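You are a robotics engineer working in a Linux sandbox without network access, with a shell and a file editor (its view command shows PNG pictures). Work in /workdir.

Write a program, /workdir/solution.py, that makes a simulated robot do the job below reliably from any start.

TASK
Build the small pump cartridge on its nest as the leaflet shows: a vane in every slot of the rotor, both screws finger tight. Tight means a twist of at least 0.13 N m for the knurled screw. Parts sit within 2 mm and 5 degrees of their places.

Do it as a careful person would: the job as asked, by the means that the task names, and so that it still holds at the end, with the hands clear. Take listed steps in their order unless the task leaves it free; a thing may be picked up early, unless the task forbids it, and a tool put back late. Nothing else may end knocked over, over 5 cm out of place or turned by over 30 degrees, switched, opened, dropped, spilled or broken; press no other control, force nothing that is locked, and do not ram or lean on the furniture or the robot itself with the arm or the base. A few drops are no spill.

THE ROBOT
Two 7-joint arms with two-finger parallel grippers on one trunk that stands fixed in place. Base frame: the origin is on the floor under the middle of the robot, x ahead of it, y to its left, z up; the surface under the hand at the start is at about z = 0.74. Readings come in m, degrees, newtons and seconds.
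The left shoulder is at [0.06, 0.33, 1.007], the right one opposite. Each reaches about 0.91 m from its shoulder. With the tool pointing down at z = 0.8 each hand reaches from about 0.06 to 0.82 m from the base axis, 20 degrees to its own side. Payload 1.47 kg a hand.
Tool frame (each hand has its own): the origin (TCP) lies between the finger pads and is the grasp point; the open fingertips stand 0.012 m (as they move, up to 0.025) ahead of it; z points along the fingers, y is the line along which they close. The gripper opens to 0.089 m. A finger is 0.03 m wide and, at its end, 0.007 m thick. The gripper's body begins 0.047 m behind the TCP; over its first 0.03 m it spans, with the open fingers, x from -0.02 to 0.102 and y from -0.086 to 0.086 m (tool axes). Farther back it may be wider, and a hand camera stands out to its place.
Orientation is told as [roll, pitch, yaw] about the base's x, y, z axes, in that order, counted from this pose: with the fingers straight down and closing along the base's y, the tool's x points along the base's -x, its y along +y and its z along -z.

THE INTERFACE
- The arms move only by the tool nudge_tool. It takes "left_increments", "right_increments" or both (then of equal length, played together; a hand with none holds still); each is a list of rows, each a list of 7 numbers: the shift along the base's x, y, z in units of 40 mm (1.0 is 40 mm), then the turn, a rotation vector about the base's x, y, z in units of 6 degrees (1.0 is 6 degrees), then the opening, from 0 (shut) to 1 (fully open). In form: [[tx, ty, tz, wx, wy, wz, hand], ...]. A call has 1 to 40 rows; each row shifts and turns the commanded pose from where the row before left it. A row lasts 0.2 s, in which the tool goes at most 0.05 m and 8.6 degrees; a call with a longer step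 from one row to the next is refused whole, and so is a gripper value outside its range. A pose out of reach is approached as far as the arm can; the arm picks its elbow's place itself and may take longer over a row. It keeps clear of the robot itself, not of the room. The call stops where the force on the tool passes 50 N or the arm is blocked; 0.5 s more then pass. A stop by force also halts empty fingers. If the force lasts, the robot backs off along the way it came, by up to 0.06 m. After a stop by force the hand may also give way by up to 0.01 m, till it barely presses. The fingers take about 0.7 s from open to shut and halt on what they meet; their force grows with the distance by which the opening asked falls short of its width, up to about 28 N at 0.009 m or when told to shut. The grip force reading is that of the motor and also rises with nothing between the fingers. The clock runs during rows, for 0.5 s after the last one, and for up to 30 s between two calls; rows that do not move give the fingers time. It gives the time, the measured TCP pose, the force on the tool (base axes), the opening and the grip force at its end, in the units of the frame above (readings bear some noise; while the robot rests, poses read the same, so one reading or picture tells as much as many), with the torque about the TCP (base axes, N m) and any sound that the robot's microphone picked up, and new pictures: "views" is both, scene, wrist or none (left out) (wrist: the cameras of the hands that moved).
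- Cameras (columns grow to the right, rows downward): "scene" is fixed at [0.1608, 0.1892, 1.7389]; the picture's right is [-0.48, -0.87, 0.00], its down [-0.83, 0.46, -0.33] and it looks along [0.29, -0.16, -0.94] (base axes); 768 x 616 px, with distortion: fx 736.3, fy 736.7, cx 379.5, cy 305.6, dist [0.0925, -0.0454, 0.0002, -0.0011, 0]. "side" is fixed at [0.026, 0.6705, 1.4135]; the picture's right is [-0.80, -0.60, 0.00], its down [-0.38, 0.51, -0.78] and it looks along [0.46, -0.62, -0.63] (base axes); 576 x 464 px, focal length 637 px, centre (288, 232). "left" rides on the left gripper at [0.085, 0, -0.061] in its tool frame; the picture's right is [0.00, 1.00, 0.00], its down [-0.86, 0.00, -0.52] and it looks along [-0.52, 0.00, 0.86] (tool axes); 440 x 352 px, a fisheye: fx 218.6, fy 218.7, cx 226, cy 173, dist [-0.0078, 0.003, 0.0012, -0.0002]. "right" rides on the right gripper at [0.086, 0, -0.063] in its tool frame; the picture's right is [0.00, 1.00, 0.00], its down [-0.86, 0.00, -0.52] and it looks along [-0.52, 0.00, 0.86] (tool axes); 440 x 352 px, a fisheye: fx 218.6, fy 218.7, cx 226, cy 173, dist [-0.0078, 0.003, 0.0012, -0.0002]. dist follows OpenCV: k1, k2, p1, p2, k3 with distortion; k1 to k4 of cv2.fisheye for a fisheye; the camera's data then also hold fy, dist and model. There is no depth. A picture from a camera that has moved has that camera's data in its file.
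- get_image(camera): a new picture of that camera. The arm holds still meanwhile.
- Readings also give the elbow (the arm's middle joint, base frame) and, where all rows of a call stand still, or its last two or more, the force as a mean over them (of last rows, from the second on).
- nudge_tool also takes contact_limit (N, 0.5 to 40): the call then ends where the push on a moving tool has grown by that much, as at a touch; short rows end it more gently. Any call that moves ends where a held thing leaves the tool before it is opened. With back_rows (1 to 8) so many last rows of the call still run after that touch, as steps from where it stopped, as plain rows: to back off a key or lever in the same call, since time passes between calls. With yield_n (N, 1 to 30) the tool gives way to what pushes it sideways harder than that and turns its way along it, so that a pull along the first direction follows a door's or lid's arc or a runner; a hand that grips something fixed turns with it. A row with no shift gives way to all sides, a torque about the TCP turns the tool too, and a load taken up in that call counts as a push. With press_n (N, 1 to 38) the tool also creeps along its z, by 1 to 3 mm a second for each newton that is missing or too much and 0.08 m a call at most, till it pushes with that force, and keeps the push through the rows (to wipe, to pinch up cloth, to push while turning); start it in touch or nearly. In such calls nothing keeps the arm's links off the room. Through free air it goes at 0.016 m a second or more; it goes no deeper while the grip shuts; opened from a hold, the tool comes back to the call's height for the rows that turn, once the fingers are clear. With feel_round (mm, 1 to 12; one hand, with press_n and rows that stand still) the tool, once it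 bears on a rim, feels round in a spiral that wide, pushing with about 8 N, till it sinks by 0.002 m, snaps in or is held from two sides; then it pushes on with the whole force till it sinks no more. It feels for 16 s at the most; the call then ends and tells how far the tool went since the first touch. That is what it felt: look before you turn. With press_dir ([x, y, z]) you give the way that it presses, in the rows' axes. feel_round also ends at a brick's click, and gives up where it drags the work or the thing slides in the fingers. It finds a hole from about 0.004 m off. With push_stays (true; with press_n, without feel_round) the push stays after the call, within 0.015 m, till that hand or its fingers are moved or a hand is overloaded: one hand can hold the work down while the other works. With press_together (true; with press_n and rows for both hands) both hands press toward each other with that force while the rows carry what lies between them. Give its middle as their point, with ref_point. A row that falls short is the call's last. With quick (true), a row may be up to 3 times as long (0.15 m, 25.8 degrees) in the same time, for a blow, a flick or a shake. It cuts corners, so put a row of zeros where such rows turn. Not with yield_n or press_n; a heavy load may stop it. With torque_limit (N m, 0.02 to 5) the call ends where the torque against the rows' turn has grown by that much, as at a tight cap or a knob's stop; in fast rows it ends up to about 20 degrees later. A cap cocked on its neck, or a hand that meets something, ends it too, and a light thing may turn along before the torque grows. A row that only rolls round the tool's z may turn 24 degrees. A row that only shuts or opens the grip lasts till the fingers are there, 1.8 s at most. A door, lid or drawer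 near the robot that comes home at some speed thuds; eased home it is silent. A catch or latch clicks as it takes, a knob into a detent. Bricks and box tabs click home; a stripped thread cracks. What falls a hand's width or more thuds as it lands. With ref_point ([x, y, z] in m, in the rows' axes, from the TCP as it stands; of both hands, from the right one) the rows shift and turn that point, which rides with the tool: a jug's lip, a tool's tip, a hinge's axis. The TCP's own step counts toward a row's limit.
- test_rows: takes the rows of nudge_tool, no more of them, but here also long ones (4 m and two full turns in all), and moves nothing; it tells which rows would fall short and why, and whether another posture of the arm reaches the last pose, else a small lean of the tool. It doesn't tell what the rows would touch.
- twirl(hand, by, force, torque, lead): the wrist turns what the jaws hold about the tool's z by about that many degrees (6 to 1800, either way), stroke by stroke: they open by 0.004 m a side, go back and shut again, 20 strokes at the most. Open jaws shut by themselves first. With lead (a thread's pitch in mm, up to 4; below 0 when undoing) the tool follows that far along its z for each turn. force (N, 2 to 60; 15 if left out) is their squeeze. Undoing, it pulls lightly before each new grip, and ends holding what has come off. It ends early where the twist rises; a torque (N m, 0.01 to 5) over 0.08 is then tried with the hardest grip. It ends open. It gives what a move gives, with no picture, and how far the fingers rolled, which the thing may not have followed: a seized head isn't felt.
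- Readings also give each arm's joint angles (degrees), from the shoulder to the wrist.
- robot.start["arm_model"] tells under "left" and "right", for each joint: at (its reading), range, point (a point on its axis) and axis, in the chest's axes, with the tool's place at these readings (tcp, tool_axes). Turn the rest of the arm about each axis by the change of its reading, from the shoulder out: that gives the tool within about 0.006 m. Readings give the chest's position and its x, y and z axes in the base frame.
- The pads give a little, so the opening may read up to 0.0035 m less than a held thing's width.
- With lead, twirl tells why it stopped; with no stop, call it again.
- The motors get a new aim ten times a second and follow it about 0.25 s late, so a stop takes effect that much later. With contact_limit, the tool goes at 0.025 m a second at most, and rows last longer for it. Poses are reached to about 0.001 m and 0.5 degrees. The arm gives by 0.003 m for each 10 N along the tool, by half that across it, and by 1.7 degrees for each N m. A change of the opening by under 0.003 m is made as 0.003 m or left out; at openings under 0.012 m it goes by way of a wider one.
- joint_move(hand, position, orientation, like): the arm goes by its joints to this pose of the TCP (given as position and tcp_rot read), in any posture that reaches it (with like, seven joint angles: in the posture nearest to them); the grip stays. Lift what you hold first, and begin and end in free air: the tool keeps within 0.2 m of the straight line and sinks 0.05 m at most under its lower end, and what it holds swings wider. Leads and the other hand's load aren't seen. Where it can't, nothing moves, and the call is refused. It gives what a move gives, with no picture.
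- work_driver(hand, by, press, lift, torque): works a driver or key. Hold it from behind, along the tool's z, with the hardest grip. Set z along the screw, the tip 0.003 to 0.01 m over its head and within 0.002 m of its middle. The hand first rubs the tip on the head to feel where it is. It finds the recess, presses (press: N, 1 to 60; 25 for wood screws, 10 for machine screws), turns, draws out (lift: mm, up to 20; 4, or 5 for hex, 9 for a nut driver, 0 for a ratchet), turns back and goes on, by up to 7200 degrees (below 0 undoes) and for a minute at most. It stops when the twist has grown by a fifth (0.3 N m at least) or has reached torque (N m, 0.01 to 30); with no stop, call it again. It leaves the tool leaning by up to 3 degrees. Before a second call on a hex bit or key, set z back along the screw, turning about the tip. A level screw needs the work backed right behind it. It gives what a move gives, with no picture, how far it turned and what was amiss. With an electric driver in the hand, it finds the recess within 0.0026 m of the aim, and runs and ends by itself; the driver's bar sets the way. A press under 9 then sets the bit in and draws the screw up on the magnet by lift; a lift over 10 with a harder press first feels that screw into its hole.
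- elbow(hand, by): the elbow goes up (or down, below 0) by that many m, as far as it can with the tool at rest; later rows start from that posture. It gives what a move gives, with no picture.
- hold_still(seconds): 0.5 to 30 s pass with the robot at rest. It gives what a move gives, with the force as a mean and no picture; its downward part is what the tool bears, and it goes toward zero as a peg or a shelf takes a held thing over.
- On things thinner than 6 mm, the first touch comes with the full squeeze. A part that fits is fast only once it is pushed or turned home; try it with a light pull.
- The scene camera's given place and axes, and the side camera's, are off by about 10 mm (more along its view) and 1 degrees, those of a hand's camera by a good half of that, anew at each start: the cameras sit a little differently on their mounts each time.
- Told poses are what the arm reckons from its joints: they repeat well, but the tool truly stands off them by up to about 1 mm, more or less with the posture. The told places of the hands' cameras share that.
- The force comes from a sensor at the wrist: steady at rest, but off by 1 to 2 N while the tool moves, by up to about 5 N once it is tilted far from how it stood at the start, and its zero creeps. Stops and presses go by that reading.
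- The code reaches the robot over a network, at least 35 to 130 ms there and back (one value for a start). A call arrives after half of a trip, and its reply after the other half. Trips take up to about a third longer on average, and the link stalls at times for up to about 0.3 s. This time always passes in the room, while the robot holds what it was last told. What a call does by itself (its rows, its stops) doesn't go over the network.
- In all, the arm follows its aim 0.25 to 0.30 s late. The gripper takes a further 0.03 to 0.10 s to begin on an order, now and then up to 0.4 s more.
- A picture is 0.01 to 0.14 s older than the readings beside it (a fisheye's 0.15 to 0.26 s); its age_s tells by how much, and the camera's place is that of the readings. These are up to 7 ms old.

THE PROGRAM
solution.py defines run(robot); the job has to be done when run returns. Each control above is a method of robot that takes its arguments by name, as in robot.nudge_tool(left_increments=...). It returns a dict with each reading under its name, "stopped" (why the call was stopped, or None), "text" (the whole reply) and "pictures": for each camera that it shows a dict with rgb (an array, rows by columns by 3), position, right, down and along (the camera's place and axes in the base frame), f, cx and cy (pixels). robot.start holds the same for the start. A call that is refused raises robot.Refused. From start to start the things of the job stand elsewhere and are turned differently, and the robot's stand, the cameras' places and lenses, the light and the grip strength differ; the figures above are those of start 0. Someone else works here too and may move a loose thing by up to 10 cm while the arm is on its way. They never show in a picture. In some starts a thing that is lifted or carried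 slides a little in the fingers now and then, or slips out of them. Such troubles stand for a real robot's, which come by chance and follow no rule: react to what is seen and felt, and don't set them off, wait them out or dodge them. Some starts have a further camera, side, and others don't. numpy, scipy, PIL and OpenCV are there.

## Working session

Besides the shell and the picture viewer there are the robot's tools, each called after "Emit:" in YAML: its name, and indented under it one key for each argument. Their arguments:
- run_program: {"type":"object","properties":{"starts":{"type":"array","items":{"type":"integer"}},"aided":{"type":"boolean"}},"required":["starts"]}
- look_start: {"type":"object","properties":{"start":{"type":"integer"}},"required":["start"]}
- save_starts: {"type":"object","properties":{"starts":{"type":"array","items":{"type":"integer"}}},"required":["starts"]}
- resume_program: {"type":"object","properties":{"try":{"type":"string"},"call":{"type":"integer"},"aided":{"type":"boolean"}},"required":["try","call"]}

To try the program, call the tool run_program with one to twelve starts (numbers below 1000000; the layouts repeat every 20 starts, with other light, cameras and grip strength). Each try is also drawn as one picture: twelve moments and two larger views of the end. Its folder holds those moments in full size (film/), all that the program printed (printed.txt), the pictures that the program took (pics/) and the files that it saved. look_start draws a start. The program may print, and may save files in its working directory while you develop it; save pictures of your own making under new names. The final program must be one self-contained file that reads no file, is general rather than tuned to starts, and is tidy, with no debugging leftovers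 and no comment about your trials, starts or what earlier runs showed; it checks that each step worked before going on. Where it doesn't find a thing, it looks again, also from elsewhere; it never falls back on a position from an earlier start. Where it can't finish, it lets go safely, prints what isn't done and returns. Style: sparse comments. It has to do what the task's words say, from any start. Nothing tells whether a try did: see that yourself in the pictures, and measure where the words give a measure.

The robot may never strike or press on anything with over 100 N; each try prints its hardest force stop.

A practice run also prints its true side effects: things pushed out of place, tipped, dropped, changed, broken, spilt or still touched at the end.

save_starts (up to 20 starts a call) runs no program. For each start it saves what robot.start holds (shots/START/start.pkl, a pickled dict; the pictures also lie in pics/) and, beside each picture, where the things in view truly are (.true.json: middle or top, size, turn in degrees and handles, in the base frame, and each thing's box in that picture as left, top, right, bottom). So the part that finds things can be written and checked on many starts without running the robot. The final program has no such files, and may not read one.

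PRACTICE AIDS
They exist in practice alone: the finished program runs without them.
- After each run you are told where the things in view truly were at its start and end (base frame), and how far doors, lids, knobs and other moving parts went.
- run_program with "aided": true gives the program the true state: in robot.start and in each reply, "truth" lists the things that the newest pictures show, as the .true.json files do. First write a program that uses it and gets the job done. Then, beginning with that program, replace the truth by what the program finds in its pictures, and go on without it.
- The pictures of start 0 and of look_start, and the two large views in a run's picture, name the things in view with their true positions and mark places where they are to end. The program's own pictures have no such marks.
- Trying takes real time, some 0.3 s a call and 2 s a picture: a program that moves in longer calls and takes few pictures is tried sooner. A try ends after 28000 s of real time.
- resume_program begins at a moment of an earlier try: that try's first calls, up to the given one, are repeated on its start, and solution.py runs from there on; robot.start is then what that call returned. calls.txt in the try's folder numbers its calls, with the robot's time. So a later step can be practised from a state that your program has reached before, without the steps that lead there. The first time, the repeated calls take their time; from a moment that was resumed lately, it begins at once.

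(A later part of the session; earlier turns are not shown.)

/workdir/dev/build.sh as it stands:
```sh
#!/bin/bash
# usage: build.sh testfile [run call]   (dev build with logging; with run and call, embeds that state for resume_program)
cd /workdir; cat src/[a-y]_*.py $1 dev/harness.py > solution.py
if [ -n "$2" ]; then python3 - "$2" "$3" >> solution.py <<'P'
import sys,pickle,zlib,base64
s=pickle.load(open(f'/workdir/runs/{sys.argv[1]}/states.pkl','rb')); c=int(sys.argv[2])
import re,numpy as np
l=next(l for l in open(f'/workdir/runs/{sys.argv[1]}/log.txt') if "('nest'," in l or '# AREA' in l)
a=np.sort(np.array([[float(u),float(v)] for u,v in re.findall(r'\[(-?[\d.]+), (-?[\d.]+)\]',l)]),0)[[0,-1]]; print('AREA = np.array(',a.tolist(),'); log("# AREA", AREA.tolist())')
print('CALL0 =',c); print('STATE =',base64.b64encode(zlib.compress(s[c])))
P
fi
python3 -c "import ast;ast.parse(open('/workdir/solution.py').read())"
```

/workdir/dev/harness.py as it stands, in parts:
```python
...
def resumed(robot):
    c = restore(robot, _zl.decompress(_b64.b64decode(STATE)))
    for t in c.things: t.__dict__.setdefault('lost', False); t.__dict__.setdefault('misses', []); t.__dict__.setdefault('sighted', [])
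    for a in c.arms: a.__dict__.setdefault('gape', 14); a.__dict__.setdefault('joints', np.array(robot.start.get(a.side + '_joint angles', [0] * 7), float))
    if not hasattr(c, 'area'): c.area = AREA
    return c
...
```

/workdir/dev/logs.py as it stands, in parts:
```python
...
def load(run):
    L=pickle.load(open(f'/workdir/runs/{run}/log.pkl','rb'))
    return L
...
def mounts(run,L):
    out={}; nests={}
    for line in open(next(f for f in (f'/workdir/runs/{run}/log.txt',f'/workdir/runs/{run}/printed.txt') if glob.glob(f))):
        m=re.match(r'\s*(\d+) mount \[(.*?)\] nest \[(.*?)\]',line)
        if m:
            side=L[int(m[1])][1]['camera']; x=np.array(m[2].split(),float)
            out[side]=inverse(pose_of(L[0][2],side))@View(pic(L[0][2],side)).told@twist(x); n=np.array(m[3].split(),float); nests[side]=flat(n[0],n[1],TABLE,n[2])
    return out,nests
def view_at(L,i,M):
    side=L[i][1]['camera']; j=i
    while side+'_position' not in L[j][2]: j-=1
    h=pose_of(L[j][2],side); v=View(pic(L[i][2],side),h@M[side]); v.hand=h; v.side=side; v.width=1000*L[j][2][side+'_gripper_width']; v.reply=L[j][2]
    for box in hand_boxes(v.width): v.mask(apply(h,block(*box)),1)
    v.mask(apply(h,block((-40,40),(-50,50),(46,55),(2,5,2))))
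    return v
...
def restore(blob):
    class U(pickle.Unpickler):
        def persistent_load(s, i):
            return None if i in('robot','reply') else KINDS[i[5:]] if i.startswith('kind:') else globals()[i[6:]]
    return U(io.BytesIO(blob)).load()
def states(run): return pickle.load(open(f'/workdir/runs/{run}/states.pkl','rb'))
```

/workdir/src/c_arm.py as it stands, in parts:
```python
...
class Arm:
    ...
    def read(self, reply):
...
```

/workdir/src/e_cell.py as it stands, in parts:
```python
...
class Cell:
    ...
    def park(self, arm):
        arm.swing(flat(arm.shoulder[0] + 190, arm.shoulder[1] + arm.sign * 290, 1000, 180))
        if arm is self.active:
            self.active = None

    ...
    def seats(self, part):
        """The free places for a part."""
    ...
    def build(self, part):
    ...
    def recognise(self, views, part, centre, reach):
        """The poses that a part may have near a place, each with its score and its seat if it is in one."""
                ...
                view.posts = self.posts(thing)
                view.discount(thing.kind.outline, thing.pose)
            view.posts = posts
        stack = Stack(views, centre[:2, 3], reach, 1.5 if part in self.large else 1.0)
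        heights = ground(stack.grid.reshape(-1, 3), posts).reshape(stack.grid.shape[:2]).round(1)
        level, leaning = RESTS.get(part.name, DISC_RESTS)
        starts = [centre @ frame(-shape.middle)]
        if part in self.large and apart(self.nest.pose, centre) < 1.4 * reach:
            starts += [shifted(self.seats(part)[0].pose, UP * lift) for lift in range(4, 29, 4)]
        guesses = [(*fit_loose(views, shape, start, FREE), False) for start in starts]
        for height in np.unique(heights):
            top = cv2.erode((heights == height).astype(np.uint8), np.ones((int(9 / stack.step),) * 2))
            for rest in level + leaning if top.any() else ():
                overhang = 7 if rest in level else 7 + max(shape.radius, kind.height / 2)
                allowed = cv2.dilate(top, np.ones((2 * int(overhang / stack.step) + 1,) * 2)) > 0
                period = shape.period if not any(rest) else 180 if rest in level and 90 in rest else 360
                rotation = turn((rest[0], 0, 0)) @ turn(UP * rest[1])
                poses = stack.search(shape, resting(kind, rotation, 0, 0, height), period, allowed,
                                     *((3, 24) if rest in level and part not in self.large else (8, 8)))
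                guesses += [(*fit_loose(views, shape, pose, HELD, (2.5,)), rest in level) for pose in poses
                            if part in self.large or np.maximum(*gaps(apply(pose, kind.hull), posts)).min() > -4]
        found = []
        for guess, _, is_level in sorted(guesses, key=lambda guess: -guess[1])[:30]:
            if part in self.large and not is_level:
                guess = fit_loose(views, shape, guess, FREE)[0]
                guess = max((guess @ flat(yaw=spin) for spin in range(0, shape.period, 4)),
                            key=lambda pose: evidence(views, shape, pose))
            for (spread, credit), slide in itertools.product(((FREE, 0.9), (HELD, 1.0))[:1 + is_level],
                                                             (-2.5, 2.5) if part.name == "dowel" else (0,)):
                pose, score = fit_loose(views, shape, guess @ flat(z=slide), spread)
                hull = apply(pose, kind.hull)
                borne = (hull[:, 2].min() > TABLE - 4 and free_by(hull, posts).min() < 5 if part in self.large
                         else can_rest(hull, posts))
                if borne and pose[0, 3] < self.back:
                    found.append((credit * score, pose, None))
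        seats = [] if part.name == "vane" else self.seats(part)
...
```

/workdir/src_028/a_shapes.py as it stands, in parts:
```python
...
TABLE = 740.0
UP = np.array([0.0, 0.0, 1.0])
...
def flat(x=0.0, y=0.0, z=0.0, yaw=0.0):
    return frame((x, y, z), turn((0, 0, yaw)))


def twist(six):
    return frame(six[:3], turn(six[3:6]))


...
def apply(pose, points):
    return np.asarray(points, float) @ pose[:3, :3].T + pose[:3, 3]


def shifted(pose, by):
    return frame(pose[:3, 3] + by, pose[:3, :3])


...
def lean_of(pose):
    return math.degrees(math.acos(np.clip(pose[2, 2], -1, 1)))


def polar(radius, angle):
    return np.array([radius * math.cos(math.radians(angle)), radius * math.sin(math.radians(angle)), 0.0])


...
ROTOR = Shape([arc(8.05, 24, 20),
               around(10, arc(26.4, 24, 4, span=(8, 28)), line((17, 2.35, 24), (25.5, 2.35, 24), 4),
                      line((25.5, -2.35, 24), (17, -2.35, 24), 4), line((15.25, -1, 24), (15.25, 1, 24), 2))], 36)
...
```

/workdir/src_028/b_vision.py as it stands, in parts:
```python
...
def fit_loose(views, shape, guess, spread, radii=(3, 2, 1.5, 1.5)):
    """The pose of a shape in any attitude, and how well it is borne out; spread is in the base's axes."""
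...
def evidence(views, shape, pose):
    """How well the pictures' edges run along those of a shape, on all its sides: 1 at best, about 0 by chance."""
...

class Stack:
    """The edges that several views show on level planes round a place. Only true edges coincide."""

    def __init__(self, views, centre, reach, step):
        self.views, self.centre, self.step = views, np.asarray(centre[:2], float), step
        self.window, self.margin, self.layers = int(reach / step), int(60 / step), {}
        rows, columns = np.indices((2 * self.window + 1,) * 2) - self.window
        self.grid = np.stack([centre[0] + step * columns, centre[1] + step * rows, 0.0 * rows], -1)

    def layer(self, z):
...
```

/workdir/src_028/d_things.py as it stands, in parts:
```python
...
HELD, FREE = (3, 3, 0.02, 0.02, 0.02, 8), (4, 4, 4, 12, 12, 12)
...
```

Emit:
resume_program:
  try: "028_start16"
  call: 221
  aided: true

```text
start 16: the program ran to its end; ended at 714 s after 60 calls; force stops 0; side effects: none; picture: runs/029_start16/film.png
truly, at the start (base frame, m): outlet plate middle [0.436, 0.164, 0.75], turned 51.0 degrees; small cam ring middle [0.45, 0.049, 0.752], turned 2.0 degrees; slotted rotor middle [0.424, 0.274, 0.752], turned -84.0 degrees; small vane middle [0.484, -0.054, 0.757], turned -4.0 degrees; small vane middle [0.482, -0.088, 0.757], turned -4.0 degrees; small vane middle [0.48, -0.122, 0.757], turned -4.0 degrees; small vane middle [0.477, -0.156, 0.757], turned -4.0 degrees; small vane middle [0.475, -0.19, 0.757], turned -4.0 degrees; small vane middle [0.524, -0.057, 0.757], turned -4.0 degrees; small vane middle [0.522, -0.091, 0.757], turned -4.0 degrees; small vane middle [0.519, -0.125, 0.757], turned -4.0 degrees; small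 vane middle [0.517, -0.159, 0.757], turned -4.0 degrees; small vane middle [0.515, -0.193, 0.757], turned -4.0 degrees; inlet cover middle [0.587, 0.246, 0.753], turned -90.0 degrees; short dowel middle [0.653, -0.105, 0.771], turned -82.0 degrees; short dowel middle [0.659, -0.144, 0.771], turned -82.0 degrees
truly, at the end (base frame, m): outlet plate middle [0.55, 0.05, 0.77], turned 89.0 degrees; small cam ring middle [0.55, 0.049, 0.792], turned -91.0 degrees; slotted rotor middle [0.55, 0.05, 0.792], turned -84.0 degrees; small vane middle [0.484, -0.054, 0.757], turned -4.0 degrees; small vane middle [0.482, -0.088, 0.757], turned -4.0 degrees; small vane middle [0.48, -0.122, 0.757], turned -4.0 degrees; small vane middle [0.477, -0.156, 0.757], turned -4.0 degrees; small vane middle [0.475, -0.19, 0.757], turned -4.0 degrees; small vane middle [0.524, -0.057, 0.757], turned -4.0 degrees; small vane middle [0.522, -0.091, 0.757], turned -4.0 degrees; small vane middle [0.519, -0.125, 0.757], turned -4.0 degrees; small vane middle [0.517, -0.159, 0.757], turned -4.0 degrees; small vane middle [0.515, -0.193, 0.757], turned -4.0 degrees; inlet cover middle [0.587, 0.246, 0.753], turned -90.0 degrees; short dowel middle [0.515, 0.05, 0.797], turned -16.0 degrees; short dowel middle [0.586, 0.049, 0.797], turned -101.0 degrees
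 270 TROUBLE the rotor had stuck on the shaft
 real 183 cpu 79
```

```bash
cd /workdir; cut -c1-220 runs/029_start16/log.txt
```

```text
   0 # AREA [[425.0, -165.0], [661.0, 275.0]]
 221 # hunt rotor t 508.8
 229 locate vane tray [0.76, 0] [0.96, 0.96] [-0.8  -0.82  0.11]
 229 look_for [551.65  49.18] [(np.float64(0.25), [552.0, 51.0, 63.0], 7, False), (np.float64(0.23), [551.0, 52.0, 62.0], 9, False), (np.float64(0.22), [529.0, 43.0, 21.0], 8, False)]
 237 locate vane tray [0.71, 0] [0.63, 0.98] [-0.21 -0.1  -0.01]
 237 locate pin tray [0.51, 0] [0.12, 0.88] [-0.13  1.22 -0.  ]
 237 look_for [543.13 -38.17] [(np.float64(0.3), [548.0, 49.0, 63.0], 11, False), (np.float64(0.24), [548.0, 50.0, 64.0], 9, False), (np.float64(0.24), [552.0, 51.0, 67.0], 0, False)]
 245 locate cover [0.82, 0.16, 0.15, 0] [0.81, 0.2, 0.19, 0.81] [-0.15 -0.14 -0.14]
 245 look_for [543.13 148.25] [(np.float64(0.35), [550.0, 52.0, 71.0], 10, False), (np.float64(0.3), [550.0, 50.0, 68.0], 6, False), (np.float64(0.24), [555.0, 49.0, 74.0], 4, False)]
 255 look_for [549.6   52.02] [(np.float64(0.28), [551.0, 49.0, 68.0], 3, False), (np.float64(0.24), [550.0, 52.0, 72.0], 12, False), (np.float64(0.2), [549.0, 51.0, 61.0], 8, False)]
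 257 swing left [-56. -25.  -0. 136.  -0.  70. -56.] 1.1
 258 swing right [  24.   46.    2.   56.   -1.   78. -135.] 1.0
 266 locate vane tray [0.56, 0] [0.97, 0.97] [0.9  0.81 0.13]
 266 locate pin tray [0.44, 0] [0.71, 0.92] [ 0.1  -0.98 -0.06]
 266 look_for [661.25 -38.17] [(np.float64(0.61), [551.0, 48.0, 68.0], 11, False), (np.float64(0.33), [548.0, 51.0, 67.0], 7, False), (np.float64(0.29), [557.0, 47.0, 61.0], 9, False)]
 266 found [([0.551, 0.048, 0.808], -89.0, 10)]
 269 unjam 64.10003701100709 [ 0.  -0.2  2.1]
 270 TROUBLE the rotor had stuck on the shaft
 270 # hunt rotor t 675.5
 279 locate vane tray [0.86, 0] [0.78, 0.92] [ 0.05  0.52 -0.19]
 279 look_for [551.32  47.77] [(np.float64(0.89), [550.0, 49.0, 52.0], 0, True), (np.float64(0.89), [550.0, 49.0, 52.0], 0, True), (np.float64(0.89), [550.0, 49.0, 52.0], 0, True)]
 279 found [([0.55, 0.05, 0.792], -84.0, 0)]
 281 swing right [-56. -25.  -1. 136.  -0.  70. -56.] 0.5
```

```bash
cd /workdir; python3 - <<'P'
def sub(f,a,b):
    s=open(f).read(); assert s.count(a)==1,(f,a,s.count(a)); open(f,'w').write(s.replace(a,b))
sub('src/e_cell.py','''            starts += [shifted(self.seats(part)[0].pose, UP * lift) for lift in range(4, 29, 4)]
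''','''            starts += [self.seats(part)[0].pose @ flat(0, 0, lift, spin)
                       for lift in range(4, 29, 6) for spin in range(0, shape.period, 9)]
''')
P
cat > dev/z1.py <<'P'
from logs import *
run='028_start16'; L=load(run); M,N=mounts(run,L); S=states(run)
for calls in ([223,225,227,229],[231,233,235,237],[239,241,243,245]):
    c=restore(S[221]); c.rotor.lost=True
    views=[view_at(L,i,M) for i in calls]
    t=time.time(); f=c.recognise(views,c.rotor,flat(551,49,TABLE+78),125)
    print(round(time.time()-t,1),[(round(s,2),(apply(p,ROTOR.middle)-UP*TABLE).round().tolist(),round(lean_of(p))) for s,p,_ in f[:3]])
P
cd dev; python3 z1.py
```

```text
15.2 [(np.float64(0.6), [552.0, 49.0, 68.0], 10), (np.float64(0.29), [551.0, 49.0, 68.0], 2), (np.float64(0.27), [582.0, 61.0, 25.0], 39)]
12.8 [(np.float64(0.37), [550.0, 48.0, 65.0], 7), (np.float64(0.37), [552.0, 48.0, 69.0], 3), (np.float64(0.34), [538.0, 47.0, 29.0], 29)]
11.7 [(np.float64(0.31), [551.0, 50.0, 68.0], 6), (np.float64(0.28), [571.0, 20.0, 22.0], 26), (np.float64(0.27), [554.0, 48.0, 73.0], 3)]
```

```bash
cd /workdir; python3 - <<'P'
def sub(f,a,b):
    s=open(f).read(); assert s.count(a)==1,(f,a,s.count(a)); open(f,'w').write(s.replace(a,b))
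sub('src/e_cell.py','''            starts += [self.seats(part)[0].pose @ flat(0, 0, lift, spin)
                       for lift in range(4, 29, 6) for spin in range(0, shape.period, 9)]
''','''            starts += [best_spin(views, shape, self.seats(part)[0].pose @ twist((0, 0, lift, *polar(7, way))))
                       for lift in range(4, 29, 6) for way in range(0, 360, 90)]
''')
sub('src/e_cell.py','''                guess = fit_loose(views, shape, guess, FREE)[0]
                guess = max((guess @ flat(yaw=spin) for spin in range(0, shape.period, 4)),
                            key=lambda pose: evidence(views, shape, pose))
''','''                guess = best_spin(views, shape, fit_loose(views, shape, guess, FREE)[0])
''')
sub('src/b_vision.py','''class Stack:
''','''def best_spin(views, shape, pose):
    return max((pose @ flat(yaw=spin) for spin in range(0, shape.period, 4)), key=lambda at: evidence(views, shape, at))


class Stack:
''')
P
cd dev; python3 z1.py
```

```text
14.6 [(np.float64(0.61), [552.0, 49.0, 68.0], 11), (np.float64(0.6), [552.0, 49.0, 68.0], 10), (np.float64(0.27), [582.0, 61.0, 25.0], 39)]
13.3 [(np.float64(0.68), [552.0, 48.0, 68.0], 10), (np.float64(0.68), [552.0, 48.0, 68.0], 10), (np.float64(0.54), [551.0, 49.0, 67.0], 10)]
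12.7 [(np.float64(0.58), [551.0, 48.0, 68.0], 9), (np.float64(0.56), [551.0, 48.0, 68.0], 10), (np.float64(0.36), [551.0, 49.0, 68.0], 11)]
```

```bash
cd /workdir; for r in 1 11; do echo == $r; grep -n -E "TROUBLE|# drop|# hunt screw|# advance screw|plan screw|way out" runs/028_start$r/log.txt | tail -32 | cut -c1-170; done
```

```text
== 1
515: 860 plan screw ('right', 41.7, 'w', 18.5, 'lean', 12, 12, 'room', 1.4, 20.0, 'wind', 143, 93, None, [499.0, -445.0])
520: 866 TROUBLE the fingers met something at the screw
521: 866 # hunt screw t 2031.7
528: 884 # advance screw t None
529: 884 plan screw ('right', 35.7, 'w', 18.5, 'lean', 0, 0, 'room', 2.7, 20.0, 'wind', 142, 91, None, [499.0, -445.0])
534: 890 TROUBLE the fingers met something at the screw
535: 890 # hunt screw t 2096.8
542: 908 # advance screw t None
543: 908 plan screw ('right', 35.5, 'w', 18.5, 'lean', 0, 0, 'room', 2.8, 20.0, 'wind', 142, 91, None, [499.0, -445.0])
548: 914 TROUBLE the fingers met something at the screw
549: 914 # hunt screw t 2162.0
556: 932 # advance screw t None
557: 932 plan screw ('right', 39.6, 'w', 18.5, 'lean', 0, 0, 'room', 2.0, 20.0, 'wind', 142, 92, None, [499.0, -445.0])
562: 938 TROUBLE the fingers met something at the screw
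563: 938 # hunt screw t 2228.2
570: 956 # advance screw t None
571: 956 plan screw ('right', 41.6, 'w', 18.5, 'lean', 0, 0, 'room', 1.6, 20.0, 'wind', 142, 92, None, [499.0, -445.0])
576: 962 TROUBLE the fingers met something at the screw
577: 962 # hunt screw t 2293.2
584: 980 # advance screw t None
585: 980 plan screw ('right', 37.7, 'w', 18.5, 'lean', 0, 0, 'room', 1.4, 20.0, 'wind', 142, 93, None, [499.0, -445.0])
590: 986 TROUBLE the fingers met something at the screw
591: 986 # hunt screw t 2358.4
598:1004 # advance screw t None
599:1004 plan screw ('right', 36.7, 'w', 18.5, 'lean', 0, 0, 'room', 2.9, 20.0, 'wind', 142, 91, None, [499.0, -445.0])
604:1010 TROUBLE the fingers met something at the screw
605:1010 # hunt screw t 2424.9
642:1157 # advance screw t None
643:1157 plan screw ('left', 39.2, 'w', 18.5, 'lean', 12, 12, 'room', 1.7, 20.0, 'wind', 284, 267, None, [569.0, 178.0])
648:1163 TROUBLE the fingers met something at the screw
649:1163 TROUBLE postponed the screw could not be fitted
650:1163 TROUBLE stopped the screw could not be fitted 
== 11
380: 722 # hunt screw t 1646.7
385: 730 # advance screw t None
386: 730 plan screw ('right', 29.0, 'w', 18.5, 'lean', 0, 0, 'room', 1.9, 20.0, 'wind', 284, 273, None, [606.0, -492.0])
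391: 736 TROUBLE the fingers met something at the screw
392: 736 # hunt screw t 1690.3
397: 744 # advance screw t None
398: 744 plan screw ('right', 29.2, 'w', 18.5, 'lean', 4, 4, 'room', 2.9, 20.0, 'wind', 284, 274, None, [606.0, -492.0])
403: 751 TROUBLE the fingers met something at the screw
404: 751 # hunt screw t 1736.0
409: 759 # advance screw t None
410: 759 plan screw ('right', 31.4, 'w', 18.5, 'lean', 12, 12, 'room', 2.8, 20.0, 'wind', 284, 273, None, [606.0, -492.0])
415: 766 TROUBLE the fingers met something at the screw
416: 766 # hunt screw t 1781.6
421: 774 # advance screw t None
422: 774 plan screw ('right', 31.8, 'w', 18.5, 'lean', 0, 0, 'room', 1.7, 20.0, 'wind', 283, 273, None, [606.0, -492.0])
427: 780 TROUBLE the fingers met something at the screw
428: 780 # hunt screw t 1826.4
433: 788 # advance screw t None
434: 788 plan screw ('right', 32.6, 'w', 18.5, 'lean', 12, 12, 'room', 3.0, 12.0, 'wind', 285, 274, None, [606.0, -492.0])
444: 812 # hunt screw t 1897.8
447: 820 # advance screw t None
448: 820 plan screw ('right', 4.7, 'w', 18.5, 'lean', 56, 27, 'room', 14.4, 16.6, 'wind', 274, 268, 'cover', [576.0, -25.0])
458: 842 # advance screw t 1961.0
459: 842 plan screw ('right', 4.2, 'w', 18.5, 'lean', 0, 0, 'room', 20.0, 11.7, 'wind', 188, 186, 'cover', [525.0, 24.0])
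463: 849 # drop screw 5 [565. -94.  66.]
464: 849 TROUBLE the screw slipped out (test)
465: 850 # hunt screw t 1977.0
470: 858 # advance screw t None
471: 858 plan screw ('right', 23.2, 'w', 18.5, 'lean', 0, 0, 'room', 5.5, 20.0, 'wind', 294, 275, None, [567.0, -492.0])
478: 878 # hunt screw t 2048.5
481: 886 # advance screw t None
482: 886 plan screw ('right', 6.0, 'w', 18.5, 'lean', 56, 27, 'room', 14.4, 16.6, 'wind', 275, 98, 'cover', [525.0, 24.0])
```

```bash
cd /workdir; grep -n -E "TROUBLE|# drop|# hunt screw|# advance screw|plan screw|way out" runs/028_start1/log.txt | grep -i screw | head -14 | cut -c1-170; cat > dev/r5.py <<'P'

MAXCALLS = 300
def run(robot):
    c = resumed(robot)
    part = [p for p in c.screws if p.parent is None][0]
    c.build(part)
    c.park(c.active)
P
python3 - <<'P'
import pickle
s=pickle.load(open('/workdir/runs/028_start1/states.pkl','rb')); print([k for k in s if 700<k<900])
P
```

```text
411: 728 # advance screw t None
412: 728 plan screw ('right', 4.4, 'w', 18.5, 'lean', 0, 0, 'room', 17.4, 11.7, 'wind', 311, 311, 'cover', [475.0, 25.0])
421: 744 # advance screw t 1670.9
422: 744 plan screw ('right', 4.1, 'w', 18.5, 'lean', 0, 0, 'room', 20.0, 11.7, 'wind', 328, 324, 'cover', [524.0, -25.0])
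426: 751 # drop screw 3 [ 535. -107.   44.]
427: 751 TROUBLE the screw slipped out (test)
428: 752 # hunt screw t 1687.0
433: 760 # advance screw t None
438: 766 # hunt screw t 1731.6
443: 774 # advance screw t None
448: 780 # hunt screw t 1774.0
453: 788 # advance screw t None
454: 788 plan screw ('right', 35.5, 'w', 18.5, 'lean', 0, 0, 'room', 1.7, 20.0, 'wind', 142, 92, None, [499.0, -445.0])
459: 794 TROUBLE the fingers met something at the screw
[703, 728, 744, 752, 760, 766, 774, 780, 788, 794, 802, 808, 816, 822, 830, 836, 846, 852, 860, 866, 884, 890]
```

```bash
cd /workdir; sed -n 428,460p runs/028_start1/log.txt | cut -c1-200; bash dev/build.sh dev/r5.py 028_start1 752
```

```text
 752 # hunt screw t 1687.0
 760 locate vane tray [0.38, 0] [0.53, 0.94] [-0.24 -0.33 -0.3 ]
 760 locate pin tray [0.97, 0] [0.98, 0.98] [ 0.21 -0.01 -0.06]
 760 look_for [ 535.07 -106.71] [(0.8, [525.0, -177.0, 7.0], 83, False), (0.8, [525.0, -177.0, 7.0], 83, False), (0.8, [525.0, -177.0, 7.0], 83, False)]
 760 found []
 760 # advance screw t None
 760 way out right [-20.    34.64   0.  ] room 5 lean 0.0 at [ 12.    0.  -24.3]
 763 touch -1.2489889612511433 [1.1 0.6 0.5]
 764 press -1.348988961251166 [ 0.1 -0.4  3.5]
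 765 dragged [-19.01  34.82  -3.25] [ 0.8  0.3 -0.1]
 766 # hunt screw t 1731.6
 774 locate vane tray [0.71, 0] [0.6, 0.96] [-0.04 -0.16  0.37]
 774 locate pin tray [0.98, 0] [0.95, 0.95] [ 0.15  0.02 -0.01]
 774 look_for [ 524.86 -176.65] [(np.float64(0.79), [523.0, -168.0, 7.0], 83, False), (np.float64(0.79), [523.0, -168.0, 7.0], 83, False), (np.float64(0.72), [523.0, -168.0, 7.0], 84, False)]
 774 found []
 774 # advance screw t None
 774 way out right [-20.    34.64   0.  ] room 5 lean 0.0 at [ -3.    0.  -24.3]
 777 touch -2.1473816762008937 [0.9 0.5 0.7]
 778 press -2.2473816762009164 [1.  0.3 3.2]
 779 dragged [-19.16  34.99  -3.85] [1.  0.3 0. ]
 780 # hunt screw t 1774.0
 788 locate vane tray [0.67, 0] [0.99, 0.99] [ 0.06 -0.02 -0.03]
 788 locate pin tray [0.98, 0] [0.99, 0.99] [ 0.    0.05 -0.08]
 788 look_for [ 522.8  -168.25] [(np.float64(0.79), [519.0, -157.0, 7.0], 83, False), (np.float64(0.79), [519.0, -157.0, 7.0], 83, False), (np.float64(0.79), [519.0, -157.0, 7.0], 83, False)]
 788 found []
 788 # advance screw t None
 788 plan screw ('right', 35.5, 'w', 18.5, 'lean', 0, 0, 'room', 1.7, 20.0, 'wind', 142, 92, None, [499.0, -445.0])
 790 spot 0.8 0.1 [-0.05  0.    0.  ]
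 792    push [ 0.87 -0.23  8.2 ] [-0.1  0.7  0.6] [-0.1   0.18  0.  ]
 793    push [ 1.09 -0.31  8.2 ] [-0.1  0.6  0.6] [-0.07  0.19  0.  ]
 794    push [ 1.3  -0.19  8.1 ] [0.  0.2 0.3] [-0.06  0.17  0.  ]
 794 TROUBLE the fingers met something at the screw
 794 # hunt screw t 1811.0
```

Emit:
resume_program:
  try: "028_start1"
  call: 752
  aided: true

```text
start 1: the program ran to its end; ended at 1904 s after 76 calls; force stops 0; side effects: none; picture: runs/030_start1/film.png
truly, at the start (base frame, m): outlet plate middle [0.603, -0.002, 0.75], turned 171.0 degrees; small cam ring middle [0.373, -0.066, 0.752], turned -1.0 degrees; slotted rotor middle [0.563, 0.124, 0.752], turned -102.0 degrees; small vane middle [0.391, -0.155, 0.757], turned -13.0 degrees; small vane middle [0.384, -0.188, 0.757], turned -13.0 degrees; small vane middle [0.376, -0.221, 0.757], turned -13.0 degrees; small vane middle [0.369, -0.254, 0.757], turned -13.0 degrees; small vane middle [0.361, -0.287, 0.757], turned -13.0 degrees; small vane middle [0.43, -0.163, 0.757], turned -13.0 degrees; small vane middle [0.423, -0.196, 0.757], turned -13.0 degrees; small vane middle [0.415, -0.23, 0.757], turned -13.0 degrees; small vane middle [0.408, -0.263, 0.757], turned -13.0 degrees; small vane middle [0.401, -0.296, 0.757], turned -13.0 degrees; inlet cover middle [0.458, 0.204, 0.753], turned 93.0 degrees; short dowel middle [0.601, -0.104, 0.771], turned -115.0 degrees; short dowel middle [0.584, -0.14, 0.771], turned -115.0 degrees
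truly, at the end (base frame, m): outlet plate middle [0.5, 0.0, 0.77], turned -90.0 degrees; small cam ring middle [0.5, 0.0, 0.792], turned -90.0 degrees; slotted rotor middle [0.5, 0.0, 0.792], turned -91.0 degrees; small vane middle [0.521, 0.006, 0.792], turned 16.0 degrees; inlet cover middle [0.499, 0.0, 0.817], turned 90.0 degrees; short dowel middle [0.535, 0.0, 0.798], turned 145.0 degrees; short dowel middle [0.464, 0.0, 0.798], turned 165.0 degrees; knurled screw middle [0.475, 0.025, 0.815], turned -91.0 degrees; knurled screw middle [0.524, -0.025, 0.815], turned 145.0 degrees
 real 217 cpu 63
```

```bash
cd /workdir; cut -c1-160 runs/030_start1/log.txt | grep -E "TROUBLE|plan|way out"; python3 dev/final.py; cp solution.py dev/final_031.py; cp -r src src_031
```

```text
 760 way out right [-20.    34.64   0.  ] room 5 lean 0.0 at [ 12.    0.  -24.3]
 774 way out right [-20.    34.64   0.  ] room 5 lean 0.0 at [ -3.    0.  -24.3]
 788 way out right [-17.32  10.     0.  ] room 5 lean 0.0 at [ -3.    0.  -24.3]
 802 plan screw ('left', 25.0, 'w', 18.5, 'lean', 56, 27, 'room', 2.0, 11.2, 'wind', 105, 128, 'cover', [524.0, -25.0])
1818 lines
```

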